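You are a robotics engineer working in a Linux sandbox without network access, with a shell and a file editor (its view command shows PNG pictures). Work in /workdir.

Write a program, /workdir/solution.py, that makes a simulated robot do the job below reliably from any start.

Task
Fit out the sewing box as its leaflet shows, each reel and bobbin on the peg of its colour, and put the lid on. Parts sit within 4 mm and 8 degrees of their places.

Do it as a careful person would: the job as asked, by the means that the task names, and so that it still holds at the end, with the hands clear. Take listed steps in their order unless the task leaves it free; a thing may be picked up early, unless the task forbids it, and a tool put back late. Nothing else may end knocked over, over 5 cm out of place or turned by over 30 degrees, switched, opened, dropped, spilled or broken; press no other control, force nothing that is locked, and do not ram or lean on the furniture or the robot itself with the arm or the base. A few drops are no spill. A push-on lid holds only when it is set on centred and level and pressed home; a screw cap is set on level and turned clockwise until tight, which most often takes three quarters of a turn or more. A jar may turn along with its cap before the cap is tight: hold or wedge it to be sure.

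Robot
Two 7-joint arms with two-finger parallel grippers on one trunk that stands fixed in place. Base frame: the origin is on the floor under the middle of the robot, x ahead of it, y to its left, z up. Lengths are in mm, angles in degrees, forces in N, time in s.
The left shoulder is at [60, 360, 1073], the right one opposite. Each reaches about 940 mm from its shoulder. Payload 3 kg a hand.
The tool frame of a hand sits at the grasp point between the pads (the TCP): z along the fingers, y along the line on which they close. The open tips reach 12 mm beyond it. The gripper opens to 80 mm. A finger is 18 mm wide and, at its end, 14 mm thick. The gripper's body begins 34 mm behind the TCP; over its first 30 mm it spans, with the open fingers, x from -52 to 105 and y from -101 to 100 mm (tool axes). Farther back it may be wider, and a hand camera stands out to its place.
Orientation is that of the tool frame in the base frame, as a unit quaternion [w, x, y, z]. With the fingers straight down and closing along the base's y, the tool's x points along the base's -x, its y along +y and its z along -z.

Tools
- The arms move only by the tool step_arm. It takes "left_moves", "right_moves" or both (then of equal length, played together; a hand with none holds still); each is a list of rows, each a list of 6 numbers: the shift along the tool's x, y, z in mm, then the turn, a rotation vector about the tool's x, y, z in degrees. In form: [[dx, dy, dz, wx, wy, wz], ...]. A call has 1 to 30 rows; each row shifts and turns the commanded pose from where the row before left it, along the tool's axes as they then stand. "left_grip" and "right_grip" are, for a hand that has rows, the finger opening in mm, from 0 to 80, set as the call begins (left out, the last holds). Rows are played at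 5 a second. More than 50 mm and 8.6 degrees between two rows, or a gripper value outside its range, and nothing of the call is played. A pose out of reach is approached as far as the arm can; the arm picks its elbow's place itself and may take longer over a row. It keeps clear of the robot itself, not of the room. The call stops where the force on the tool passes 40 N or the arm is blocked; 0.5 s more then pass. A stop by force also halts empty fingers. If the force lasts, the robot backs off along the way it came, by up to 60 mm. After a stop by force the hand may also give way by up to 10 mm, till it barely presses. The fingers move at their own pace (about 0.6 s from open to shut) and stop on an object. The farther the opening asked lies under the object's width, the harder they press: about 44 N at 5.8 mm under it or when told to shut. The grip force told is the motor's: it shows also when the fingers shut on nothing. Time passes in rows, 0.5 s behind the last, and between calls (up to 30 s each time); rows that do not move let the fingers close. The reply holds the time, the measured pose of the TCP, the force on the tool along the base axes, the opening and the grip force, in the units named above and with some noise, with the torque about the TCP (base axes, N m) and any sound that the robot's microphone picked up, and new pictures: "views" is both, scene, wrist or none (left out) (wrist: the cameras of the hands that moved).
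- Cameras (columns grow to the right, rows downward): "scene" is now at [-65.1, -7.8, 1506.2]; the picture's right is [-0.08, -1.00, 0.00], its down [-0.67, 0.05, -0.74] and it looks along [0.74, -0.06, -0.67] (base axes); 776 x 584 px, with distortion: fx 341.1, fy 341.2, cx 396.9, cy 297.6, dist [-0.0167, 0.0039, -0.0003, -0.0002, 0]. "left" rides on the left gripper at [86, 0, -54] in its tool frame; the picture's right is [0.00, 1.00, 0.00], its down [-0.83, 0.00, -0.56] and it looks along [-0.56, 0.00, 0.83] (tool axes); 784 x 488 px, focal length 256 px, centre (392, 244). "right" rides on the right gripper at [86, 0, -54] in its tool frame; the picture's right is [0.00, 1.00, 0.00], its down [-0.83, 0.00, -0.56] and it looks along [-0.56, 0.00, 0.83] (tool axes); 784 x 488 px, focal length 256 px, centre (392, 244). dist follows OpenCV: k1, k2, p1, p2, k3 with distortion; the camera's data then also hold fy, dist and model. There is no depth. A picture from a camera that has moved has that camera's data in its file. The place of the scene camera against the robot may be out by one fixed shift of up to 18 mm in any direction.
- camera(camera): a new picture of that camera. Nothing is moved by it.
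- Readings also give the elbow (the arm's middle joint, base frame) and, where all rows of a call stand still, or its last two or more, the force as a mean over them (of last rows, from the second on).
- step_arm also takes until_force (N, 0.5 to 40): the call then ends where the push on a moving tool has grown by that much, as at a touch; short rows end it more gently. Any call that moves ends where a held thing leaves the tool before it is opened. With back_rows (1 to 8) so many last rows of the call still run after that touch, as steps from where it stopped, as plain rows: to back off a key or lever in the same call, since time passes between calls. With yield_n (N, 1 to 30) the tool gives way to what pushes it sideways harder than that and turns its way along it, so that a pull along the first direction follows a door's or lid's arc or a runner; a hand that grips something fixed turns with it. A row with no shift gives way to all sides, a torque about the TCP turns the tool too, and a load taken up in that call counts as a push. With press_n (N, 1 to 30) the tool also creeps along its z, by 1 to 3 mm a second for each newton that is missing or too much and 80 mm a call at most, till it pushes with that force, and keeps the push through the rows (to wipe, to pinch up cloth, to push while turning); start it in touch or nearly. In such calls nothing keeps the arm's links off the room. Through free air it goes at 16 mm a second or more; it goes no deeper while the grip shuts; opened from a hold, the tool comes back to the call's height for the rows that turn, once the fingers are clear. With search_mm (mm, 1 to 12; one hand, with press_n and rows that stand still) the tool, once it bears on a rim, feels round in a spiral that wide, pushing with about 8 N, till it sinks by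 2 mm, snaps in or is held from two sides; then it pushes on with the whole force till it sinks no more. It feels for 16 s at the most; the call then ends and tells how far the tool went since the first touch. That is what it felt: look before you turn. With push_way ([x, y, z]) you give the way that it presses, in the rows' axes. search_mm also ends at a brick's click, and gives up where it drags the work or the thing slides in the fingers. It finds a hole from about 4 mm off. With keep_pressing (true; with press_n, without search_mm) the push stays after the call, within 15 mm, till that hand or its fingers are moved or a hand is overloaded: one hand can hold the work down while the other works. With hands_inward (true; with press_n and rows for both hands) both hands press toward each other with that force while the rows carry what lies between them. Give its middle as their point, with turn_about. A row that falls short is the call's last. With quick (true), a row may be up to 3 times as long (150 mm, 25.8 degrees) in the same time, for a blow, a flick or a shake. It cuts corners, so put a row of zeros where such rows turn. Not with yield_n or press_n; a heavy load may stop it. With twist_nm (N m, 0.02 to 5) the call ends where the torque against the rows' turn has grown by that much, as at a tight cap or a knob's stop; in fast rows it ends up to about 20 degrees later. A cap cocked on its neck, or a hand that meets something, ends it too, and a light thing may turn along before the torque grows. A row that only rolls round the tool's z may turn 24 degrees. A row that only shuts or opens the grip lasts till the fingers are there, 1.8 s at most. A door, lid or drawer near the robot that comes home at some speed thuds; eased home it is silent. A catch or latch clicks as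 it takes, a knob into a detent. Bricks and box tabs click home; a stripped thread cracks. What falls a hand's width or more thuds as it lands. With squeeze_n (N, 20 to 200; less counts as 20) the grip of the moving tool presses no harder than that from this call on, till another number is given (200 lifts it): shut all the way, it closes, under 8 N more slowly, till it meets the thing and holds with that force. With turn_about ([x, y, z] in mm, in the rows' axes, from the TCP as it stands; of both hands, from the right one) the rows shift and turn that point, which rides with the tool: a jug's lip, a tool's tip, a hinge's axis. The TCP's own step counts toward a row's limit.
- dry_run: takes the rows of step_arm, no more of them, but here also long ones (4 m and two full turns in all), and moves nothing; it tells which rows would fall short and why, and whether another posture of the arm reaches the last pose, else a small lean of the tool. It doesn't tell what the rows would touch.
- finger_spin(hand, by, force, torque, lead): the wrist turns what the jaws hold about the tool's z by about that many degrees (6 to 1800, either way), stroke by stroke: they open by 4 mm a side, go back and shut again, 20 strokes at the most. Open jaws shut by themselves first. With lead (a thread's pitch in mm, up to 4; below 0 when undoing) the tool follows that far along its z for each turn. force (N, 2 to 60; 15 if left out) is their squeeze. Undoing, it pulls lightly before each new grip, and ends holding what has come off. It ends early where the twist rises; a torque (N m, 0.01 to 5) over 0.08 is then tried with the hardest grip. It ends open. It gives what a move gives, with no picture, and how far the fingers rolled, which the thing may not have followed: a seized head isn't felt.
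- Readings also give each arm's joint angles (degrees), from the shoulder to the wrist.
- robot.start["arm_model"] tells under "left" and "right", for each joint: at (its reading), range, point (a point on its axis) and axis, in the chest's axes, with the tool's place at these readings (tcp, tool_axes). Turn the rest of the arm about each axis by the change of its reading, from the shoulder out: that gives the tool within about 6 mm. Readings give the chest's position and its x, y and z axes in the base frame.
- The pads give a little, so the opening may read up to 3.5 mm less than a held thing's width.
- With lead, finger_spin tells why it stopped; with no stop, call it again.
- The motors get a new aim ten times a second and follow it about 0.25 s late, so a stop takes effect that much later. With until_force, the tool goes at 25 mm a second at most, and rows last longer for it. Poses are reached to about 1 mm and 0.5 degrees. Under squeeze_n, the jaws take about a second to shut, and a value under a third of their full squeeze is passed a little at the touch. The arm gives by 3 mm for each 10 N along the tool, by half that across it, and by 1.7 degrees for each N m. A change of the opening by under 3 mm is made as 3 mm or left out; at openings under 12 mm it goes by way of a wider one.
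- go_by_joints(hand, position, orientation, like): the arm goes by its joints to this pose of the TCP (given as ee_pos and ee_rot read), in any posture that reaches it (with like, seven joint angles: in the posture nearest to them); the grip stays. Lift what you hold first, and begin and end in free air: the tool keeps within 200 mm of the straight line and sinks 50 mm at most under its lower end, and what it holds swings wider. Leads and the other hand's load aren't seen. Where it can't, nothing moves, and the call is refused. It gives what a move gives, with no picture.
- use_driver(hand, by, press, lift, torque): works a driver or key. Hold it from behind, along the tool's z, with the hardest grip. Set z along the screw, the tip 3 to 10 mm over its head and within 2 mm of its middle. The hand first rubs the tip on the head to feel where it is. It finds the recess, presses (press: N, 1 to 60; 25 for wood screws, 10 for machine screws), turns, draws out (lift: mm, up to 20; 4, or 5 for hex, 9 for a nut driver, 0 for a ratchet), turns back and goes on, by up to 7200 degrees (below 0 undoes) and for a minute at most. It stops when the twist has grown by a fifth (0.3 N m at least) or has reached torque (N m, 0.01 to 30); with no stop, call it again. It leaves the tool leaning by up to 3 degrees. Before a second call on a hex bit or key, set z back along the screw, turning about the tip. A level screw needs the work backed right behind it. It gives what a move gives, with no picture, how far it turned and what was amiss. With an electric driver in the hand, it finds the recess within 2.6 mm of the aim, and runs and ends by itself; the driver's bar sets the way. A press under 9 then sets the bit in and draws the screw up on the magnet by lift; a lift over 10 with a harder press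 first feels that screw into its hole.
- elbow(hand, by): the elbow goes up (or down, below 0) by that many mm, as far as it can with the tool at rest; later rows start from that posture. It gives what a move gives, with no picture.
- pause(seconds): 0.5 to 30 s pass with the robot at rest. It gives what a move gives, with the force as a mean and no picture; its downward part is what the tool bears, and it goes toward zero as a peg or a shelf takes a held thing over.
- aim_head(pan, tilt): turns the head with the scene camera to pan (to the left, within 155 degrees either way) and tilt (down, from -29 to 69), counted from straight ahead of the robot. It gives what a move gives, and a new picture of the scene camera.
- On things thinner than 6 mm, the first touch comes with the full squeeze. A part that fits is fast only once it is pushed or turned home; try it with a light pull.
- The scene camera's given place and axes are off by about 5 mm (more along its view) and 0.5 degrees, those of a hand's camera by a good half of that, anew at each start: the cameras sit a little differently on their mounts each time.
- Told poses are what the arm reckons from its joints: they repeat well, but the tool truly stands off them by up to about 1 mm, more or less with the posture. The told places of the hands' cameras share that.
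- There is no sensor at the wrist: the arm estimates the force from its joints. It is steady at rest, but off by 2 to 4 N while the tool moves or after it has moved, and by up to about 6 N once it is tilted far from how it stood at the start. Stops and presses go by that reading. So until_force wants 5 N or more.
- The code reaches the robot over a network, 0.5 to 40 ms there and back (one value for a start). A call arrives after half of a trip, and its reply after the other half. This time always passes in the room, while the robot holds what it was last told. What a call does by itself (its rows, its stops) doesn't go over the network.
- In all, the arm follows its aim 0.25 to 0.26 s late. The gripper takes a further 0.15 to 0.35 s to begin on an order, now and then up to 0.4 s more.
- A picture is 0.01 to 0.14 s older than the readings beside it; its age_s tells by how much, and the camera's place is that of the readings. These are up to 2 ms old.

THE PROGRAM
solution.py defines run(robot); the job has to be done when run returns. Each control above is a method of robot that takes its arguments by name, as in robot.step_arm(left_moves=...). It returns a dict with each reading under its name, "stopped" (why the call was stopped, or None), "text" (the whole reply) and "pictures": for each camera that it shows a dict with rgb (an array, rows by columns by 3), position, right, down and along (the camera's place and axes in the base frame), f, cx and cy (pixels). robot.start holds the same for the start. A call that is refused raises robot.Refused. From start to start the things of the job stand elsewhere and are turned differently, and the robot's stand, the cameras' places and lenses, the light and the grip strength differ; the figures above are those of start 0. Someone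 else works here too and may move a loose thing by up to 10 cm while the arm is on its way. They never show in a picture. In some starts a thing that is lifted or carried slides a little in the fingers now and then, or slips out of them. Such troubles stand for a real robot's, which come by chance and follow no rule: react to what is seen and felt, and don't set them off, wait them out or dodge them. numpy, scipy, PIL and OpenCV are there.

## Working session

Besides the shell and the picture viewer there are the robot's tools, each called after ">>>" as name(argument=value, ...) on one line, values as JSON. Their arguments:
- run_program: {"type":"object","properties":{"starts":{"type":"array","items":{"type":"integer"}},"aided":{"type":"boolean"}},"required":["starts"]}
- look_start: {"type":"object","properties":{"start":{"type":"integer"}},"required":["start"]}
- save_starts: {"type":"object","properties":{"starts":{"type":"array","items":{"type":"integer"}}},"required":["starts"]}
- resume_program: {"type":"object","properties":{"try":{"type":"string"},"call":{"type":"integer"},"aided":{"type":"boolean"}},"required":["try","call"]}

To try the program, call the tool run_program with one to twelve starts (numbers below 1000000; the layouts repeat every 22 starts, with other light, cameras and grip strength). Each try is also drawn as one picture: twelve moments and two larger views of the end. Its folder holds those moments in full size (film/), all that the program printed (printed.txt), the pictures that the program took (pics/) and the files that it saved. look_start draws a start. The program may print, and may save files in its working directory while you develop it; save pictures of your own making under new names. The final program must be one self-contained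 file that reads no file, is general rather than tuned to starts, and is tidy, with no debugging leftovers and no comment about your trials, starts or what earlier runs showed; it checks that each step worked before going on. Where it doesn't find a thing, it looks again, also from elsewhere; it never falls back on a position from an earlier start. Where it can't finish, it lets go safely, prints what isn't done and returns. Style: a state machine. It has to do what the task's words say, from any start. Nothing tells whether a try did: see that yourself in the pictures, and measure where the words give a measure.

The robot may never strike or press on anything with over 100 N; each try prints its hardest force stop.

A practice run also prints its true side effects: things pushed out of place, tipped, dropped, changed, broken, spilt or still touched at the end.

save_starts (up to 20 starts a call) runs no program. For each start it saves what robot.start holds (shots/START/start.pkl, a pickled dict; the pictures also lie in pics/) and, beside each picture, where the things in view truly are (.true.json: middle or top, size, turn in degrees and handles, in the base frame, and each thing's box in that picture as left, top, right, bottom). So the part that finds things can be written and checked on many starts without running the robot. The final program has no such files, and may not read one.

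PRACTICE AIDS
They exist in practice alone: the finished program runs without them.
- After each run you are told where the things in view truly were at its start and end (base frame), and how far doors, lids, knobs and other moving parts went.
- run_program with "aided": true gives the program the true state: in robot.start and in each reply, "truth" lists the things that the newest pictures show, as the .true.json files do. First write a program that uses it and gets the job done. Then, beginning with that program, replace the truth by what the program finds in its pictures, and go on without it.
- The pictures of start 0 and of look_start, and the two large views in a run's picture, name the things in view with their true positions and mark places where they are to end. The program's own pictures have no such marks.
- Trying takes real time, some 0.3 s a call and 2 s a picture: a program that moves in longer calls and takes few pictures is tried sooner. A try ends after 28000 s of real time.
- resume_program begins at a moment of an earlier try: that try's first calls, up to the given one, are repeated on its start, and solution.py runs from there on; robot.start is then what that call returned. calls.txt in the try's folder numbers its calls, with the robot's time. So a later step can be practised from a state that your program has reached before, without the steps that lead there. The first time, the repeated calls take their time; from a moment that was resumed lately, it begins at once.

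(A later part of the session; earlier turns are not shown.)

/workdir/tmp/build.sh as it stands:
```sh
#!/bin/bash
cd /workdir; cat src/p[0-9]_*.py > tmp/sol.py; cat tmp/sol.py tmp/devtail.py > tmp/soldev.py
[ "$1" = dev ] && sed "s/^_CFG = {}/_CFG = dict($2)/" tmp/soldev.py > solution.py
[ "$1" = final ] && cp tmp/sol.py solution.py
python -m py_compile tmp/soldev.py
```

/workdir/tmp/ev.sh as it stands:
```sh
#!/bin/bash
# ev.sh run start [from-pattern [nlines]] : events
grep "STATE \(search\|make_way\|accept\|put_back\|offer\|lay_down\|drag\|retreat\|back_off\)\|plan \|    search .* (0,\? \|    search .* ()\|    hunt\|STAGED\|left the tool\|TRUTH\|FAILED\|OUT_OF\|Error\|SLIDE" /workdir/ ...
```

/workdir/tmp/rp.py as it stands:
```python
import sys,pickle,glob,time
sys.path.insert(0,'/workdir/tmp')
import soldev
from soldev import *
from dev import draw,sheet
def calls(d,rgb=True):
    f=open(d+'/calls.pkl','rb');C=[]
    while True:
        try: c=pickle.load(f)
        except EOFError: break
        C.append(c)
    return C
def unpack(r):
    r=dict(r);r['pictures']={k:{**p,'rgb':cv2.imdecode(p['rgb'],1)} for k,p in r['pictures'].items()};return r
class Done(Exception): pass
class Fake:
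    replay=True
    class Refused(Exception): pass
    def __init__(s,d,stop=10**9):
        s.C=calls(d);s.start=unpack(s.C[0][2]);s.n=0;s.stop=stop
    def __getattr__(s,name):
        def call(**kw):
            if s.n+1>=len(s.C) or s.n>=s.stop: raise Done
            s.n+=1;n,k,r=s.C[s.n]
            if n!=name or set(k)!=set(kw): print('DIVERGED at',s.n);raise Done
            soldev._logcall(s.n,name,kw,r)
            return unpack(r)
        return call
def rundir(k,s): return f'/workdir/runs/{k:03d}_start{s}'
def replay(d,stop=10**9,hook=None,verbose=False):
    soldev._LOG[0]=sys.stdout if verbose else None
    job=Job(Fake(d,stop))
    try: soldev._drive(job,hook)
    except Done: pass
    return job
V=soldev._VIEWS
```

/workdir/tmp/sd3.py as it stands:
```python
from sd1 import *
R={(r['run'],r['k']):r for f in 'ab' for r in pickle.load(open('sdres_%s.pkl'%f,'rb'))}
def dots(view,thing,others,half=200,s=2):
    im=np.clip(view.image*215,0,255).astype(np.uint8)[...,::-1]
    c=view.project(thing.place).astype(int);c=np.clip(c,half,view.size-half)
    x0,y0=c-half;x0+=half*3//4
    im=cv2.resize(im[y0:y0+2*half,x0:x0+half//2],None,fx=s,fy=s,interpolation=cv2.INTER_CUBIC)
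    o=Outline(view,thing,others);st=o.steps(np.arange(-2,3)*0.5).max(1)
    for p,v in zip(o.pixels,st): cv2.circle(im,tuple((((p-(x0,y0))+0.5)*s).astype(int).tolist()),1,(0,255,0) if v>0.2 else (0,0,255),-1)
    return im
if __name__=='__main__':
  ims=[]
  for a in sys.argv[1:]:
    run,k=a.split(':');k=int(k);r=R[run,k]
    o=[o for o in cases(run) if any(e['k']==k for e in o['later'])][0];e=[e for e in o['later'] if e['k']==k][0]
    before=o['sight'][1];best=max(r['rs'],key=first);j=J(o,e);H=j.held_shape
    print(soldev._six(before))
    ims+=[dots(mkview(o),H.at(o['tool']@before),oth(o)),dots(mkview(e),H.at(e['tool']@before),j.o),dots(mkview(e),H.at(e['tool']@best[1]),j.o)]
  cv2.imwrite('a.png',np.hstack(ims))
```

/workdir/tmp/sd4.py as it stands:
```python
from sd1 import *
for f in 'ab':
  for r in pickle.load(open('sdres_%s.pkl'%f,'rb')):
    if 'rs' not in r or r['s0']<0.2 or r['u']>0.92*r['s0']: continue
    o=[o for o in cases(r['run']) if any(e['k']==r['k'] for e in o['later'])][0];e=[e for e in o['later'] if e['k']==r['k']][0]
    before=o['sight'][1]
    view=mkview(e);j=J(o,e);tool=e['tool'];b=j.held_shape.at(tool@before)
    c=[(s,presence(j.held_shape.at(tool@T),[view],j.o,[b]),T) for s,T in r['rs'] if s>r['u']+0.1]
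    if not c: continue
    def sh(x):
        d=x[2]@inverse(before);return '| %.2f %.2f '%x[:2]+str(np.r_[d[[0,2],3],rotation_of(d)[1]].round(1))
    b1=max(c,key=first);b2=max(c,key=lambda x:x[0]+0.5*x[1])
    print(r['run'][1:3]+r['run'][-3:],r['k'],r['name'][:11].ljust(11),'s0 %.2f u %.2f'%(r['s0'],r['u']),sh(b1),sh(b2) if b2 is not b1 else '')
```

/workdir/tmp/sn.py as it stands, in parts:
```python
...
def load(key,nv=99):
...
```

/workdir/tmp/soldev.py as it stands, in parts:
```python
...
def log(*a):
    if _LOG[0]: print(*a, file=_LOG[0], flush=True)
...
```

>>> run_program(starts=[64,61,50,48], aided=true)

```text
start 64: the program ran to its end; ended at 852 s after 460 calls; force stops 0; side effects: none; picture: runs/023_start64/film.png
truly, at the start (base frame, mm): long divider middle [664.0, 274.0, 755.0], turned -66.0 degrees; short divider middle [602.0, 246.0, 755.0], turned -66.0 degrees; short divider middle [633.0, 260.0, 755.0], turned -66.0 degrees; peg rack middle [686.0, -3.0, 773.0], turned -86.0 degrees; cotton reel middle [683.0, -286.0, 758.0], turned 74.0 degrees; plastic bobbin middle [694.0, -148.0, 746.0], turned 94.0 degrees; cotton reel middle [674.0, -192.0, 758.0], turned 100.0 degrees; plastic bobbin middle [586.0, -257.0, 746.0], turned 114.0 degrees; cotton reel middle [729.0, -357.0, 758.0], turned 113.0 degrees; plastic bobbin middle [582.0, -84.0, 746.0], turned 100.0 degrees; cotton reel middle [730.0, -302.0, 758.0], turned 71.0 degrees; plastic bobbin middle [639.0, -232.0, 746.0], turned 85.0 degrees; brass thimble middle [775.0, -256.0, 751.0], turned 74.0 degrees; needle case middle [681.0, -237.0, 768.0], turned 71.0 degrees; felt pincushion middle [910.0, -302.0, 758.0], turned -101.0 degrees; round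 tape measure middle [779.0, -194.0, 750.0], turned -89.0 degrees
truly, at the end (base frame, mm): long divider middle [777.0, -9.0, 759.0], turned -89.0 degrees; short divider middle [745.0, -48.0, 759.0], turned 1.0 degrees; short divider middle [744.0, 29.0, 759.0], turned 1.0 degrees; peg rack middle [809.0, -9.0, 781.0], turned -89.0 degrees; cotton reel middle [809.0, 56.0, 780.0], turned 95.0 degrees; plastic bobbin middle [809.0, 55.0, 804.0], turned 75.0 degrees; cotton reel middle [810.0, 23.0, 780.0], turned 92.0 degrees; plastic bobbin middle [809.0, 23.0, 804.0], turned 116.0 degrees; cotton reel middle [810.0, -40.0, 780.0], turned 126.0 degrees; plastic bobbin middle [810.0, -41.0, 804.0], turned 90.0 degrees; cotton reel middle [811.0, -72.0, 780.0], turned 91.0 degrees; plastic bobbin middle [810.0, -73.0, 804.0], turned 126.0 degrees; brass thimble middle [807.0, 87.0, 787.0], turned 85.0 degrees; needle case middle [810.0, -105.0, 780.0], turned 82.0 degrees; felt pincushion middle [737.0, 68.0, 766.0], turned -120.0 degrees; round tape measure middle [737.0, -9.0, 758.0], turned -88.0 degrees

start 61: the program ran to its end; ended at 854 s after 452 calls; force stops 0; side effects: none; picture: runs/023_start61/film.png
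truly, at the start (base frame, mm): long divider middle [702.0, 255.0, 755.0], turned -73.0 degrees; short divider middle [636.0, 235.0, 755.0], turned -73.0 degrees; short divider middle [669.0, 245.0, 755.0], turned -73.0 degrees; peg rack middle [646.0, -40.0, 773.0], turned -104.0 degrees; cotton reel middle [702.0, -282.0, 758.0], turned 98.0 degrees; plastic bobbin middle [590.0, -222.0, 746.0], turned 109.0 degrees; cotton reel middle [749.0, -160.0, 758.0], turned 90.0 degrees; plastic bobbin middle [764.0, -423.0, 746.0], turned 60.0 degrees; cotton reel middle [585.0, -277.0, 758.0], turned 58.0 degrees; plastic bobbin middle [630.0, -212.0, 746.0], turned 78.0 degrees; cotton reel middle [720.0, -208.0, 758.0], turned 99.0 degrees; plastic bobbin middle [640.0, -354.0, 746.0], turned 68.0 degrees; brass thimble middle [681.0, -200.0, 751.0], turned 98.0 degrees; needle case middle [726.0, -327.0, 768.0], turned 93.0 degrees; felt pincushion middle [873.0, -319.0, 758.0], turned -131.0 degrees; round tape measure middle [786.0, -225.0, 750.0], turned -91.0 degrees
truly, at the end (base frame, mm): long divider middle [776.0, -8.0, 759.0], turned -90.0 degrees; short divider middle [743.0, -47.0, 759.0], turned 1.0 degrees; short divider middle [743.0, 30.0, 759.0], turned 0.0 degrees; peg rack middle [808.0, -8.0, 781.0], turned -90.0 degrees; cotton reel middle [808.0, 56.0, 780.0], turned 138.0 degrees; plastic bobbin middle [808.0, 56.0, 804.0], turned 80.0 degrees; cotton reel middle [809.0, 24.0, 780.0], turned 90.0 degrees; plastic bobbin middle [808.0, 24.0, 804.0], turned 150.0 degrees; cotton reel middle [809.0, -40.0, 780.0], turned 68.0 degrees; plastic bobbin middle [808.0, -41.0, 804.0], turned 88.0 degrees; cotton reel middle [809.0, -72.0, 780.0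], turned 129.0 degrees; plastic bobbin middle [808.0, -72.0, 804.0], turned 88.0 degrees; brass thimble middle [808.0, 88.0, 787.0], turned 59.0 degrees; needle case middle [809.0, -105.0, 780.0], turned 113.0 degrees; felt pincushion middle [736.0, 68.0, 766.0], turned -120.0 degrees; round tape measure middle [736.0, -9.0, 758.0], turned -90.0 degrees

start 50: the program ran to its end; ended at 934 s after 490 calls; force stops 0; side effects: none; picture: runs/023_start50/film.png
truly, at the start (base frame, mm): long divider middle [697.0, 272.0, 755.0], turned -81.0 degrees; short divider middle [630.0, 261.0, 755.0], turned -81.0 degrees; short divider middle [664.0, 266.0, 755.0], turned -81.0 degrees; peg rack middle [678.0, -27.0, 773.0], turned -80.0 degrees; cotton reel middle [698.0, -293.0, 758.0], turned 81.0 degrees; plastic bobbin middle [592.0, -261.0, 746.0], turned 115.0 degrees; cotton reel middle [576.0, -83.0, 758.0], turned 87.0 degrees; plastic bobbin middle [726.0, -402.0, 746.0], turned 85.0 degrees; cotton reel middle [701.0, -348.0, 758.0], turned 102.0 degrees; plastic bobbin middle [652.0, -202.0, 746.0], turned 120.0 degrees; cotton reel middle [608.0, -137.0, 758.0], turned 102.0 degrees; plastic bobbin middle [768.0, -372.0, 746.0], turned 68.0 degrees; brass thimble middle [712.0, -219.0, 751.0], turned 65.0 degrees; needle case middle [784.0, -327.0, 768.0], turned 54.0 degrees; felt pincushion middle [904.0, -327.0, 758.0], turned -102.0 degrees; round tape measure middle [773.0, -187.0, 750.0], turned -110.0 degrees
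truly, at the end (base frame, mm): long divider middle [776.0, -10.0, 759.0], turned -90.0 degrees; short divider middle [743.0, -48.0, 759.0], turned 1.0 degrees; short divider middle [743.0, 28.0, 759.0], turned 0.0 degrees; peg rack middle [807.0, -9.0, 781.0], turned -89.0 degrees; cotton reel middle [807.0, 54.0, 780.0], turned 161.0 degrees; plastic bobbin middle [807.0, 55.0, 804.0], turned 166.0 degrees; cotton reel middle [807.0, 22.0, 780.0], turned 98.0 degrees; plastic bobbin middle [807.0, 22.0, 804.0], turned -114.0 degrees; cotton reel middle [808.0, -41.0, 780.0], turned 122.0 degrees; plastic bobbin middle [808.0, -41.0, 804.0], turned 120.0 degrees; cotton reel middle [808.0, -73.0, 780.0], turned 105.0 degrees; plastic bobbin middle [808.0, -73.0, 804.0], turned 105.0 degrees; brass thimble middle [807.0, 86.0, 787.0], turned 66.0 degrees; needle case middle [808.0, -106.0, 780.0], turned 75.0 degrees; felt pincushion middle [734.0, 67.0, 766.0], turned -131.0 degrees; round tape measure middle [736.0, -10.0, 758.0], turned -90.0 degrees

start 48: the program ran to its end; ended at 907 s after 474 calls; force stops 0; side effects: none; picture: runs/023_start48/film.png
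truly, at the start (base frame, mm): long divider middle [696.0, 258.0, 755.0], turned -83.0 degrees; short divider middle [629.0, 249.0, 755.0], turned -83.0 degrees; short divider middle [663.0, 254.0, 755.0], turned -83.0 degrees; peg rack middle [610.0, -34.0, 773.0], turned -100.0 degrees; cotton reel middle [721.0, -304.0, 758.0], turned 58.0 degrees; plastic bobbin middle [590.0, -190.0, 746.0], turned 67.0 degrees; cotton reel middle [682.0, -78.0, 758.0], turned 110.0 degrees; plastic bobbin middle [695.0, -362.0, 746.0], turned 88.0 degrees; cotton reel middle [752.0, -387.0, 758.0], turned 108.0 degrees; plastic bobbin middle [748.0, -231.0, 746.0], turned 79.0 degrees; cotton reel middle [701.0, -248.0, 758.0], turned 67.0 degrees; plastic bobbin middle [643.0, -299.0, 746.0], turned 73.0 degrees; brass thimble middle [683.0, -177.0, 751.0], turned 118.0 degrees; needle case middle [805.0, -329.0, 768.0], turned 112.0 degrees; felt pincushion middle [921.0, -298.0, 758.0], turned -87.0 degrees; round tape measure middle [823.0, -205.0, 750.0], turned -110.0 degrees
truly, at the end (base frame, mm): long divider middle [779.0, -10.0, 759.0], turned -90.0 degrees; short divider middle [746.0, -49.0, 759.0], turned 0.0 degrees; short divider middle [746.0, 28.0, 759.0], turned 0.0 degrees; peg rack middle [811.0, -11.0, 781.0], turned -90.0 degrees; cotton reel middle [812.0, 53.0, 780.0], turned 57.0 degrees; plastic bobbin middle [811.0, 53.0, 804.0], turned 111.0 degrees; cotton reel middle [812.0, 21.0, 780.0], turned 40.0 degrees; plastic bobbin middle [812.0, 21.0, 804.0], turned -162.0 degrees; cotton reel middle [812.0, -42.0, 780.0], turned 128.0 degrees; plastic bobbin middle [811.0, -43.0, 804.0], turned 88.0 degrees; cotton reel middle [812.0, -74.0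, 780.0], turned 86.0 degrees; plastic bobbin middle [811.0, -75.0, 804.0], turned 93.0 degrees; brass thimble middle [811.0, 85.0, 787.0], turned 107.0 degrees; needle case middle [811.0, -107.0, 780.0], turned 131.0 degrees; felt pincushion middle [739.0, 65.0, 766.0], turned -108.0 degrees; round tape measure middle [740.0, -10.0, 758.0], turned -90.0 degrees
```

```bash
cd /workdir; cat > tmp/sm.sh <<'E'
#!/bin/bash
for d in /workdir/runs/$1_*; do echo "== $(basename $d) $(grep '^END' $d/log.txt | cut -c1-200) lid: $(grep '    fit lid' $d/log.txt | tail -1 | sed 's/.*sup//; s/ d .*//; s/  */ /g') box: $(grep '    fit box' $d/log.txt | tail -1 | sed 's/.*sup//; s/ d .*//; s/  */ /g')"
awk '/^STATE/{part=$3" "$4" "$5; if($2=="insert"){n++; if(n>1)print "reinsert",part} if($2=="carry")n=0} /^STATE (search|make_way|put_back|offer|lay_down|drag|retreat|back_off)/{print $2,part} /SLIDE|FAILED|OUT_OF|Error|left the tool|STAGED/{print part,$0}' $d/log.txt | sed 's/  */ /g; s/\[ /[/g; s/ \]/]/g; s/ F \[.*STOP/ /; s/: the held.*//' | cut -c1-100 | head -${2:-25} | tr '\n' ';'; echo; done
E
chmod +x tmp/sm.sh; tmp/sm.sh 023
```

```text
== 023_start48 END 18 {'draw': 2, 'lid': 2} lid:  0.89 at [766. -9.89 771.31] box:  0.46 at [765.83 -10.62 740.03]
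reinsert long divider ;button tin SLIDE [1.61 0.06 0.4 0.02 -4.86 -0.01] 0.96 > 0.96;back_off lid ;search_again lid ;
== 023_start50 END 18 {'draw': 2, 'long divider': 2, 'red reel': 2} lid:  0.90 at [761.75 -10.5 770.98] box:  0.45 at [761.82 -10.26 739.95]
make_way long divider ;back_off red reel ;search_again red reel ;search_again red bobbin ;
== 023_start61 END 18 {'draw': 2} lid:  0.93 at [762.09 -7.93 770.76] box:  0.44 at [761.72 -8.73 739.64]

== 023_start64 END 18 {'draw': 2, 'rack': 2} lid:  0.85 at [763.16 -8.37 770.97] box:  0.35 at [763.35 -16.25 740.78]
back_off rack ;search_again rack ;
```

```bash
cd /workdir; L=runs/023_start50/log.txt; grep -B7 -A8 "STATE search_again red bobbin" $L | sed 's/  */ /g' | cut -c1-140; L=runs/023_start48/log.txt; awk '/STATE grasp long/{on=1} /STATE release long/{exit} on' $L | sed 's/  */ /g' | cut -c1-130 | grep -v "views" | tail -32; python - <<'E'
import pickle
f=open('runs/023_start48/calls.pkl','rb')
for k in range(60):
    c=pickle.load(f)
    for t in c[2].get('truth',[]):
        if 'long' in t['name'] and t['centre'][2]>756 and 'views' in c[1]: print(k,t['centre'],t['yaw'],t['tilt'],t['foot_top_z'])
E
```

```text
 #278 l 7 t550 [807.1, 55.3, 846.5] F [0.3, 0.3, -0.5] o 30.4 
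 #279 l 3 {'left_grip': 80.0} t552 [806.8, 55.3, 891.2] F [-0.1, 0.3, 0.6] o 80.0 
STATE check red bobbin
 #280 l 1 {'views': 'wrist'} t553 [806.8, 55.4, 891.2] F [-0.1, 0.3, 0.6] o 80.0 
 fit rack [280] sup 0.72 at [806.51 -9.64 748.85] d [-0.72 -0.21 0.31] [0. 0. 0.03]
 fit red bobbin [280] sup 0.56 at [807.79 54.54 798.39] d [ 1.87 0.19 -0.46] [ 0.05 -0.13 0. ]
 presence red bobbin 0.54
STATE search_again red bobbin
 #281 l 24 {'left_grip': 80.0} t558 [730.4, 125.1, 899.8] F [1.6, -0.6, -0.1] o 80.0 
 #282 l 1 {'views': 'wrist'} t559 [730.5, 125.2, 899.9] F [1.6, -0.5, 0.0] o 80.0 
 #283 l 7 {'left_grip': 80.0} t561 [789.9, 55.2, 900.0] F [-1.0, 0.0, -0.2] o 80.0 
 #284 l 1 {'views': 'wrist'} t562 [789.9, 55.3, 900.1] F [-1.2, -0.3, -0.1] o 80.0 
 #285 l 8 {'left_grip': 80.0} t564 [730.1, -15.4, 900.2] F [0.6, 0.8, 0.2] o 80.0 
 #286 l 1 {'views': 'wrist'} t565 [730.1, -15.3, 900.0] F [0.6, 0.7, 0.2] o 80.0 
 fit box [284, 286, 282] sup 0.74 at [762.15 -9.75 740.54] d [-0.37 0.3 0. ] [ 0. 0. -0.16]
 fit rack [284, 286, 282] sup 0.80 at [807.18 -8.97 748.58] d [1.04 0.49 0.04] [0. 0. 0.]
STATE grasp long divider
 #38 l 6 {'squeeze_n': 200, 'left_grip': 0.0} t90 [687.8, 330.5, 768.1] F [0.4, 0.5, 2.5] o 4.2 
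 fit long divider [39] sup 0.62 at [696.89 256.92 743.5 ] d [-0.22 0.03 -0. ] [ 0. 0. -0.07]
 fit long divider [39] sup 0.64 at [696.74 256.86 743.72] d [-0.15 -0.05 0.22] [-0.11 -0.05 -0.22]
STATE carry long divider
 #40 l 5 t92 [687.7, 330.6, 783.1] F [-0.3, 0.3, -1.1] o 4.2 
 #41 l 3 t93 [688.0, 330.4, 813.4] F [0.2, 0.4, -0.8] o 4.2 
 #42 l 16 t97 [787.4, 64.4, 840.6] F [0.4, 1.4, 0.3] o 4.2 
STATE align long divider
 #43 l 2 {'until_force': 10} t98 [788.4, 64.5, 840.4] F [-0.2, 1.4, 0.9] o 4.2 
 fit box [44] sup 0.79 at [774.28 -9.79 740.74] d [ 0.23 0.17 -0.17] [ 0. 0. -0.05]
 #45 l 5 {'until_force': 10} t101 [788.4, 64.6, 808.5] F [1.4, 1.1, 0.6] o 4.2 
 fit box [44, 46] sup 0.77 at [774.26 -9.56 740.69] d [-0.02 0.23 -0.17] [0. 0. 0.01]
STATE insert long divider
 #47 l 2 {'until_force': 10} t103 [788.6, 64.6, 804.2] F [0.5, 1.0, -0.9] o 4.2 
 #48 l 12 {'until_force': 8} t106 [787.7, 64.4, 790.9] F [1.5, -1.7, 1.6] o 4.2 
 #49 l 8 {'until_force': 8} t107 [787.9, 64.0, 790.3] F [-0.1, 1.0, 0.8] o 4.2 STOP stopped in row 3 (left hand): the force on the
 #50 l 7 t109 [788.5, 64.8, 809.3] F [0.1, -0.1, -2.2] o 4.2 
STATE align long divider
 #51 l 5 {'until_force': 10} t111 [788.2, 65.3, 840.7] F [1.4, 0.3, -2.0] o 4.2 
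 fit box [52] sup 0.81 at [774.35 -9.35 740.9 ] d [0.08 0.2 0.1 ] [0. 0. 0.02]
 #53 l 5 {'until_force': 10} t114 [788.1, 65.3, 808.5] F [0.5, 0.5, 1.2] o 4.2 
 fit box [52, 54] sup 0.77 at [774.33 -9.15 740.91] d [-0.02 0.2 0.05] [ 0. 0. -0.02]
STATE insert long divider
 #55 l 2 {'until_force': 10} t116 [787.9, 64.4, 802.7] F [1.2, 0.4, 1.0] o 4.2 
 #56 l 11 {'until_force': 8} t118 [787.9, 64.0, 790.9] F [0.4, 0.1, 2.6] o 4.2 
 #57 l 8 {'until_force': 8} t121 [788.1, 63.7, 773.4] F [1.4, 1.2, 0.9] o 4.2 
44 [788.0, -9.0, 828.0] -90.0 0 [817.0, 839.0]
46 [788.0, -9.0, 796.0] -90.0 0 [784.0, 807.0]
52 [788.0, -8.0, 827.0] -90.0 0 [816.0, 838.0]
54 [788.0, -8.0, 795.0] -90.0 0 [784.0, 807.0]
```

```bash
cd /workdir/tmp; ./build.sh dev "drop=('divider','rack'),last='rack',seed=2"; grep -n "^_CFG" ../solution.py
```

```text
1907:_CFG = dict(drop=('divider','rack'),last='rack',seed=2)
```

>>> run_program(starts=[1,6,12,19], aided=true)

```text
start 1: the program ran to its end; ended at 624 s after 276 calls; force stops 0; side effects: none; picture: runs/024_start1/film.png
truly, at the start (base frame, mm): long divider middle [711.0, 246.0, 755.0], turned -87.0 degrees; short divider middle [643.0, 243.0, 755.0], turned -87.0 degrees; short divider middle [677.0, 245.0, 755.0], turned -87.0 degrees; peg rack middle [665.0, -30.0, 773.0], turned -94.0 degrees; cotton reel middle [720.0, -288.0, 758.0], turned 113.0 degrees; plastic bobbin middle [589.0, -206.0, 746.0], turned 82.0 degrees; cotton reel middle [603.0, -99.0, 758.0], turned 61.0 degrees; plastic bobbin middle [628.0, -365.0, 746.0], turned 64.0 degrees; cotton reel middle [733.0, -380.0, 758.0], turned 117.0 degrees; plastic bobbin middle [572.0, -168.0, 746.0], turned 91.0 degrees; cotton reel middle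 [671.0, -252.0, 758.0], turned 100.0 degrees; plastic bobbin middle [650.0, -300.0, 746.0], turned 124.0 degrees; brass thimble middle [768.0, -323.0, 751.0], turned 114.0 degrees; needle case middle [804.0, -330.0, 768.0], turned 89.0 degrees; felt pincushion middle [922.0, -319.0, 758.0], turned -121.0 degrees; round tape measure middle [765.0, -221.0, 750.0], turned -105.0 degrees
truly, at the end (base frame, mm): long divider middle [788.0, -7.0, 759.0], turned -89.0 degrees; short divider middle [732.0, 60.0, 769.0], turned -49.0 degrees; short divider middle [747.0, 61.0, 750.0], turned -51.0 degrees; peg rack middle [818.0, -7.0, 781.0], turned -89.0 degrees; cotton reel middle [720.0, -288.0, 758.0], turned 113.0 degrees; plastic bobbin middle [589.0, -206.0, 746.0], turned 82.0 degrees; cotton reel middle [603.0, -99.0, 758.0], turned 61.0 degrees; plastic bobbin middle [628.0, -365.0, 746.0], turned 64.0 degrees; cotton reel middle [733.0, -380.0, 758.0], turned 117.0 degrees; plastic bobbin middle [572.0, -168.0, 746.0], turned 91.0 degrees; cotton reel middle [671.0, -252.0, 758.0], turned 100.0 degrees; plastic bobbin middle [650.0, -300.0, 746.0], turned 124.0 degrees; brass thimble middle [768.0, -323.0, 751.0], turned 114.0 degrees; needle case middle [804.0, -330.0, 768.0], turned 89.0 degrees; felt pincushion middle [922.0, -319.0, 758.0], turned -121.0 degrees; round tape measure middle [765.0, -221.0, 750.0], turned -105.0 degrees

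start 6: the program ran to its end; ended at 763 s after 364 calls; force stops 0; side effects: none; picture: runs/024_start6/film.png
truly, at the start (base frame, mm): long divider middle [697.0, 272.0, 755.0], turned -81.0 degrees; short divider middle [630.0, 261.0, 755.0], turned -81.0 degrees; short divider middle [664.0, 266.0, 755.0], turned -81.0 degrees; peg rack middle [678.0, -27.0, 773.0], turned -80.0 degrees; cotton reel middle [698.0, -293.0, 758.0], turned 81.0 degrees; plastic bobbin middle [592.0, -261.0, 746.0], turned 115.0 degrees; cotton reel middle [576.0, -83.0, 758.0], turned 87.0 degrees; plastic bobbin middle [726.0, -402.0, 746.0], turned 85.0 degrees; cotton reel middle [701.0, -348.0, 758.0], turned 102.0 degrees; plastic bobbin middle [652.0, -202.0, 746.0], turned 120.0 degrees; cotton reel middle [608.0, -137.0, 758.0], turned 102.0 degrees; plastic bobbin middle [768.0, -372.0, 746.0], turned 68.0 degrees; brass thimble middle [712.0, -219.0, 751.0], turned 65.0 degrees; needle case middle [784.0, -327.0, 768.0], turned 54.0 degrees; felt pincushion middle [904.0, -327.0, 758.0], turned -102.0 degrees; round tape measure middle [773.0, -187.0, 750.0], turned -110.0 degrees
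truly, at the end (base frame, mm): long divider middle [775.0, -10.0, 759.0], turned -90.0 degrees; short divider middle [732.0, 14.0, 767.0], turned -46.0 degrees; short divider middle [742.0, 29.0, 759.0], turned 0.0 degrees; peg rack middle [805.0, -10.0, 781.0], turned -90.0 degrees; cotton reel middle [698.0, -293.0, 758.0], turned 81.0 degrees; plastic bobbin middle [592.0, -261.0, 746.0], turned 115.0 degrees; cotton reel middle [576.0, -83.0, 758.0], turned 87.0 degrees; plastic bobbin middle [726.0, -402.0, 746.0], turned 85.0 degrees; cotton reel middle [701.0, -348.0, 758.0], turned 102.0 degrees; plastic bobbin middle [652.0, -202.0, 746.0], turned 120.0 degrees; cotton reel middle [608.0, -137.0, 758.0], turned 102.0 degrees; plastic bobbin middle [768.0, -372.0, 746.0], turned 68.0 degrees; brass thimble middle [712.0, -219.0, 751.0], turned 65.0 degrees; needle case middle [784.0, -327.0, 768.0], turned 54.0 degrees; felt pincushion middle [904.0, -327.0, 758.0], turned -102.0 degrees; round tape measure middle [773.0, -187.0, 750.0], turned -110.0 degrees

start 12: the program ran to its end; ended at 904 s after 378 calls; force stops 0; side effects: sb short1 is still touched; picture: runs/024_start12/film.png
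truly, at the start (base frame, mm): long divider middle [658.0, 279.0, 755.0], turned -118.0 degrees; short divider middle [597.0, 311.0, 755.0], turned -118.0 degrees; short divider middle [628.0, 295.0, 755.0], turned -118.0 degrees; peg rack middle [673.0, 50.0, 773.0], turned -85.0 degrees; cotton reel middle [684.0, -285.0, 758.0], turned 60.0 degrees; plastic bobbin middle [619.0, -232.0, 746.0], turned 68.0 degrees; cotton reel middle [630.0, -116.0, 758.0], turned 82.0 degrees; plastic bobbin middle [677.0, -366.0, 746.0], turned 95.0 degrees; cotton reel middle [736.0, -326.0, 758.0], turned 62.0 degrees; plastic bobbin middle [665.0, -188.0, 746.0], turned 91.0 degrees; cotton reel middle [710.0, -204.0, 758.0], turned 60.0 degrees; plastic bobbin middle [620.0, -180.0, 746.0], turned 120.0 degrees; brass thimble middle [818.0, -328.0, 751.0], turned 101.0 degrees; needle case middle [767.0, -378.0, 768.0], turned 65.0 degrees; felt pincushion middle [881.0, -339.0, 758.0], turned -114.0 degrees; round tape measure middle [794.0, -201.0, 750.0], turned -117.0 degrees
truly, at the end (base frame, mm): long divider middle [794.0, -10.0, 759.0], turned -90.0 degrees; short divider middle [597.0, 311.0, 755.0], turned -117.0 degrees; short divider middle [656.0, -10.0, 1000.0], turned 147.0 degrees; peg rack middle [691.0, 142.0, 773.0], turned -95.0 degrees; cotton reel middle [684.0, -285.0, 758.0], turned 60.0 degrees; plastic bobbin middle [619.0, -232.0, 746.0], turned 68.0 degrees; cotton reel middle [630.0, -116.0, 758.0], turned 82.0 degrees; plastic bobbin middle [677.0, -366.0, 746.0], turned 95.0 degrees; plastic bobbin middle [665.0, -188.0, 746.0], turned 91.0 degrees; cotton reel middle [710.0, -204.0, 758.0], turned 60.0 degrees; plastic bobbin middle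 [620.0, -180.0, 746.0], turned 120.0 degrees; needle case middle [767.0, -378.0, 768.0], turned 65.0 degrees; sewing box lid middle [835.0, 289.0, 779.0], turned -92.0 degrees; sewing box middle [780.0, -9.0, 758.0], turned -90.0 degrees; divider holder middle [627.0, 295.0, 745.0], turned -117.0 degrees
Stopped, the arm is hindered. Not done: first short divider, second short divider, rack, red reel, yellow reel, green reel, blue reel, red bobbin, yellow bobbin, green bobbin, blue bobbin, needle case, thimble, pincushion, tape measure, button tin, lid.

start 19: the program ran to its end; ended at 1496 s after 596 calls; force stops 0; side effects: sb short0 is still touched; picture: runs/024_start19/film.png
truly, at the start (base frame, mm): long divider middle [657.0, 281.0, 755.0], turned -56.0 degrees; short divider middle [601.0, 243.0, 755.0], turned -56.0 degrees; short divider middle [629.0, 262.0, 755.0], turned -56.0 degrees; peg rack middle [632.0, 4.0, 773.0], turned -76.0 degrees; cotton reel middle [717.0, -289.0, 758.0], turned 87.0 degrees; plastic bobbin middle [584.0, -250.0, 746.0], turned 69.0 degrees; cotton reel middle [632.0, -146.0, 758.0], turned 97.0 degrees; plastic bobbin middle [582.0, -311.0, 746.0], turned 63.0 degrees; cotton reel middle [801.0, -386.0, 758.0], turned 129.0 degrees; plastic bobbin middle [586.0, -202.0, 746.0], turned 101.0 degrees; cotton reel middle [680.0, -203.0, 758.0], turned 62.0 degrees; plastic bobbin middle [633.0, -352.0, 746.0], turned 125.0 degrees; brass thimble middle [791.0, -304.0, 751.0], turned 105.0 degrees; needle case middle [731.0, -232.0, 768.0], turned 75.0 degrees; felt pincushion middle [878.0, -309.0, 758.0], turned -126.0 degrees; round tape measure middle [793.0, -216.0, 750.0], turned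 -54.0 degrees
truly, at the end (base frame, mm): long divider middle [777.0, -10.0, 759.0], turned -90.0 degrees; short divider middle [656.0, 6.0, 1001.0], turned -152.0 degrees; short divider middle [745.0, 29.0, 759.0], turned 0.0 degrees; peg rack middle [594.0, 11.0, 773.0], turned -90.0 degrees; cotton reel middle [717.0, -289.0, 758.0], turned 87.0 degrees; plastic bobbin middle [584.0, -250.0, 746.0], turned 69.0 degrees; cotton reel middle [632.0, -146.0, 758.0], turned 97.0 degrees; plastic bobbin middle [582.0, -311.0, 746.0], turned 63.0 degrees; cotton reel middle [801.0, -386.0, 758.0], turned 129.0 degrees; plastic bobbin middle [586.0, -202.0, 746.0], turned 101.0 degrees; cotton reel middle [680.0, -203.0, 758.0], turned 62.0 degrees; plastic bobbin middle [633.0, -352.0, 746.0], turned 125.0 degrees; brass thimble middle [791.0, -304.0, 751.0], turned 105.0 degrees; needle case middle [731.0, -232.0, 768.0], turned 75.0 degrees; felt pincushion middle [878.0, -309.0, 758.0], turned -126.0 degrees; round tape measure middle [793.0, -216.0, 750.0], turned -54.0 degrees
Stopped, the arm is hindered. Not done: second short divider, rack, red reel, yellow reel, green reel, blue reel, red bobbin, yellow bobbin, green bobbin, blue bobbin, needle case, thimble, pincushion, tape measure, button tin, lid.
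```

```bash
cd /workdir; for s in 1 6 12; do echo "== $s"; tmp/ev.sh 024 $s . 300 | grep -v "^ search \|^back_off" | sed 's/ hold .* lean/ lean/; s/ roll.* to/ to/' | cut -c1-105 | head -34; done
```

```text
== 1
 #43 l 15 t100 [741.7, 210.5, 813.8]  STAGED
 TRUTH long divider [742.0, 142.0, 778.0] -89.0 tilt 14
search_again long divider
 hunt long divider 3 [742.4 142. 779.] 1 lean 14 0.95 8s
 hunt long divider 5 [742.6 141.8 778.9] 1 lean 14 0.93 4s
 plan left cost 6.3 pick [-89.42 38.94] 613 place [-89.96 25.] 705 lean 14>0>0 to bo
 TRUTH long divider [741.0, 142.0, 778.0] -89.0 tilt 14
accept long divider
 plan left cost 1.5 pick [-87.34 0.] 549 place [0.51 0.] 688 lean 0>0>0 to box
 TRUTH short divider [678.0, 245.0, 755.0] -87.0 tilt 1
 #93 l 22 t206 [737.0, 81.0, 828.5]  STAGED
search_again first short divider
 hunt first short divider 3 [738.5 74.3 766.1] 49 lean 71 0.82 3s
 hunt first short divider 5 [738.3 73.2 767.6] 59 lean 89 0.93 5s
make_way first short divider
 plan right cost 14.7 pick [128.54 -4.27] 713 place [12. 135.] 445 lean 89>0>89 roll -0.02 -1.00
 TRUTH short divider [738.0, 74.0, 766.0] -51.0 tilt 91
offer first short divider
 TRUTH short divider [738.0, 73.0, 781.0] -51.0 tilt 91
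lay_down first short divider
 TRUTH short divider [623.0, -430.0, 993.0] -180.0 tilt 92
search_again first short divider
 hunt first short divider 3 [742.1 75.6 761.7] 40 lean 81 0.81 3s
 hunt first short divider 5 [740.2 72.1 768.2] 55 lean 87 0.93 4s
make_way first short divider
 plan left cost 0.2 pick [-30. -10.] 690 place [-75. -10.] 691 lean 87>87>87 roll 0.00 0.00
drag first short divider
 TRUTH short divider [740.0, 71.0, 767.0] -53.0 tilt 96
search_again first short divider
 hunt first short divider 3 [745.2 67.1 764.8] 46 lean 70 0.83 3s
 hunt first short divider 5 [744.9 66.5 766.3] 53 lean 83 0.90 5s
make_way first short divider
FAILED first short divider no grip takes the first short divider to its place
 plan left cost 4.9 pick [-87.34 10.] 508 place [0.47 10.] 687 lean 0>0>0 to box
== 6
 #76 l 16 t162 [729.6, 185.6, 834.3]  STAGED
 TRUTH long divider [733.0, 154.0, 776.0] -86.0 tilt 13
search_again long divider
 hunt long divider 3 [732.6 154.1 776.7] -173 lean 7 0.75 9s
 hunt long divider 5 [732.9 153.8 776.2] 4 lean 13 0.87 6s
 plan right cost 10.8 pick [94.11 16.81] 704 place [89.83 30.] 660 lean 13>0>0 to b
 TRUTH long divider [732.0, 154.0, 776.0] -86.0 tilt 13
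accept long divider
 plan left cost 1.5 pick [-80.93 0.] 532 place [-0. 0.] 678 lean 0>0>0 to box
 TRUTH short divider [664.0, 266.0, 755.0] -81.0 tilt 1
 #131 l 21 t286 [702.9, 146.2, 815.8]  STAGED
search_again first short divider
 hunt first short divider 3 [703.1 145.3 750.9] 50 lean 0 0.93 3s
make_way first short divider
 plan left cost 9.9 pick [-40.12 30.] 499 place [-90. 30.] 491 lean 0>0>0 to [592
search_again first short divider
 hunt first short divider 3 [593. 50.1 752.4] 0 lean 0 0.95 3s
 plan right cost 0.7 pick [89.89 -15.] 627 place [-179.92 -15.] 665 lean 0>0>0 to bo
 TRUTH short divider [742.0, 29.0, 825.0] 0.0 tilt 1
 SLIDE [0.03 -2.51 1.04 -6.82 0.01 0.05] 0.82 > 0.89
 TRUTH long divider [775.0, -11.0, 772.0] -90.0 tilt 4
 TRUTH short divider [740.0, 27.0, 794.0] 0.0 tilt 12
put_back first short divider
 TRUTH short divider [740.0, 29.0, 809.0] -1.0 tilt 12
 plan left cost 1.4 pick [-90.36 -0.] 533 place [0. 0.] 669 lean 0>0>0 to box
accept first short divider
 plan left cost 2.0 pick [-80.93 5.] 495 place [0.21 5.] 699 lean 0>0>0 to box
 #262 l 22 t542 [726.5, -4.2, 832.1]  STAGED
 TRUTH short divider [732.0, 14.0, 767.0] -46.0 tilt 75
search_again second short divider
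 hunt second short divider 3 [731.8 14.4 768.5] 57 lean 68 0.96 3s
 hunt second short divider 5 [731.8 14.5 768.3] 60 lean 76 0.94 5s
make_way second short divider
 plan left cost 0.0 pick [-80.53 -10.] 656 place [-80. -10.] 657 lean 0>0>0 to [652.9
== 12
 #40 r 21 t88 [739.3, 30.2, 830.2]  STAGED
 TRUTH long divider [749.0, 83.0, 783.0] -99.0 tilt 13
search_again long divider
 hunt long divider 3 [746.9 66. 779.1] -154 lean 171 0.71 11s
 hunt long divider 5 [748.8 83.1 784.6] -9 lean 13 0.91 5s
 plan left cost 5.4 pick [-98.72 12.5] 651 place [-90. 25.] 700 lean 13>0>0 to box
 TRUTH long divider [750.0, 83.0, 798.0] -99.0 tilt 13
accept long divider
 plan left cost 1.7 pick [-117.55 -0.] 493 place [-0.19 0.] 693 lean 0>0>0 to box
 TRUTH short divider [627.0, 295.0, 755.0] -117.0 tilt 1
 #93 l 30 t208 [755.9, 38.6, 836.3]  STAGED
search_again first short divider
 hunt first short divider 3 [756.3 26.3 776.5] 84 lean 90 0.96 3s
 hunt first short divider 5 [757.3 26.3 776.1] 77 lean 90 0.97 5s
make_way first short divider
 plan left cost 1.0 pick [-8.96 1.15] 686 place [-45. 5.] 484 lean 90>90>90 to
 TRUTH short divider [758.0, 26.0, 776.0] -9.0 tilt 88
search_again first short divider
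 hunt first short divider 3 [613.9 209.8 743.4] 45 lean 90 0.90 3s
 hunt first short divider 5 [614. 210. 742.8] 44 lean 90 0.94 4s
make_way first short divider
 plan left cost 3.1 pick [-45.53 -0.] 528 place [-102. 135.] 445 lean 90>0>90 to
 TRUTH short divider [614.0, 210.0, 743.0] -45.0 tilt 90
offer first short divider
 TRUTH short divider [614.0, 210.0, 758.0] -45.0 tilt 90
 plan right cost 14.9 pick [-147.2 -20.03] 479 place [179.89 -20.] 661 lean 0>0>0 roll -0.00 0.00 t
lay_down first short divider
 TRUTH short divider [615.0, 430.0, 1011.0] 0.0 tilt 90
search_again first short divider
 hunt first short divider 3 [614. 209.4 743.2] 45 lean 90 0.90 3s
 hunt first short divider 5 [613.9 209.7 742.9] 45 lean 90 0.95 5s
make_way first short divider
 plan right cost 16.6 pick [-44.81 -0.] 716 place [12. 135.] 445 lean 90>0>90 roll -0.00 -1.00 t
 TRUTH short divider [614.0, 209.0, 743.0] -45.0 tilt 90
```

```bash
cd /workdir/tmp; L=../runs/024_start6/log.txt; grep -B3 -A26 "SLIDE" $L | grep "#\|STATE\|SLIDE\|TRUTH" | sed 's/  */ /g' | cut -c1-120 | head -26; K=$(grep -B3 SLIDE $L | grep -o "#[0-9]*" | head -1 | tr -d '#'); rm -f sd/024*; STOP=230 OMP_NUM_THREADS=1 python sdrec.py ../runs/024_start6; python sd1.py '024_start6' c; sed -i "s/for f in 'ab' for r/for f in 'abc' for r/" sd3.py; sed -i "s/for f in 'ab':/for f in sys.argv[1]:/" sd4.py; python sd4.py c
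```

```text
 #181 r 5 {'until_force': 10} t384 [743.1, 27.3, 806.1] F [1.8, -1.0, 1.1] o 4.5 
 #182 r 1 {'views': 'wrist'} t385 [743.0, 27.2, 806.1] F [1.7, -1.1, 1.0] o 4.5 
 SLIDE [ 0.03 -2.51 1.04 -6.82 0.01 0.05] 0.82 > 0.89
STATE insert first short divider
 #183 r 2 {'until_force': 10} t387 [745.2, 27.7, 800.4] F [0.4, -1.5, -0.3] o 4.5 
 TRUTH short divider [743.0, 28.0, 789.0] 0.0 tilt 7
 #184 r 23 {'until_force': 8} t391 [743.4, 27.4, 789.1] F [1.4, -0.8, 1.0] o 4.5 STOP stopped in row 17 (right hand): th
 TRUTH short divider [741.0, 28.0, 778.0] 0.0 tilt 12
 #185 r 7 t393 [742.3, 27.3, 805.2] F [0.2, -1.4, -1.0] o 4.5 
 TRUTH short divider [740.0, 28.0, 794.0] 0.0 tilt 12
STATE align first short divider
 #186 r 5 {'until_force': 10} t395 [742.4, 27.7, 837.8] F [-0.4, -1.1, 0.1] o 4.5 
 TRUTH short divider [740.0, 28.0, 826.0] 0.0 tilt 11
 #187 r 1 {'views': 'wrist'} t396 [742.2, 27.6, 837.2] F [-0.3, -1.3, 0.2] o 4.5 
 TRUTH short divider [740.0, 28.0, 826.0] 0.0 tilt 11
 #188 r 5 {'until_force': 10} t398 [743.0, 27.5, 805.3] F [-0.4, -1.4, 0.8] o 4.5 
 TRUTH short divider [741.0, 28.0, 794.0] 0.0 tilt 12
 #189 r 1 {'views': 'wrist'} t399 [743.0, 27.7, 805.1] F [0.0, -1.5, 0.7] o 4.5 
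STATE insert first short divider
 #190 r 2 {'until_force': 10} t400 [743.9, 27.7, 800.0] F [0.0, -1.7, 0.7] o 4.5 
 TRUTH short divider [742.0, 28.0, 789.0] 0.0 tilt 12
 #191 r 23 {'until_force': 8} t404 [742.4, 27.5, 789.3] F [0.8, -0.7, 0.6] o 4.5 STOP stopped in row 18 (right hand): th
 TRUTH short divider [740.0, 28.0, 778.0] 0.0 tilt 12
 #192 r 7 t406 [741.8, 27.5, 805.4] F [-0.3, -0.8, -1.3] o 4.5 
 TRUTH short divider [739.0, 28.0, 794.0] 0.0 tilt 12
STATE align first short divider
024_start6 231 6 18
24rt6 109 long divide s0 0.99 u 0.69 | 0.97 0.33 [0.2 0.8 1.4] 
24rt6 180 first short s0 0.82 u 0.67 | 0.94 0.49 [-0.9  3.4 20.2] | 0.94 0.54 [ 0.  -0.1 13.4]
24rt6 182 first short s0 0.82 u 0.67 | 0.89 0.66 [ 0.2 -0.9  6.8] 
24rt6 208 first short s0 0.82 u 0.53 | 0.69 0.27 [-0.1  0.4 13. ] | 0.63 0.49 [-0.4  3.2  6.9]
```

```bash
cd /workdir/tmp; sed -i 's/def dots(view,thing,others,half=200,s=2)/def dots(view,thing,others,half=130,s=3)/; s/x0,y0=c-half;x0+=half\*3\/\/4/x0,y0=c-half;x0+=half*2\/\/3/; s/x0:x0+half\/\/2\]/x0:x0+half*2\/\/3]/' sd3.py; python sd3.py 024_start6:182 
```

```text
[  -5.79   -0.16   20.69 -119.26  119.3   -15.24]
```

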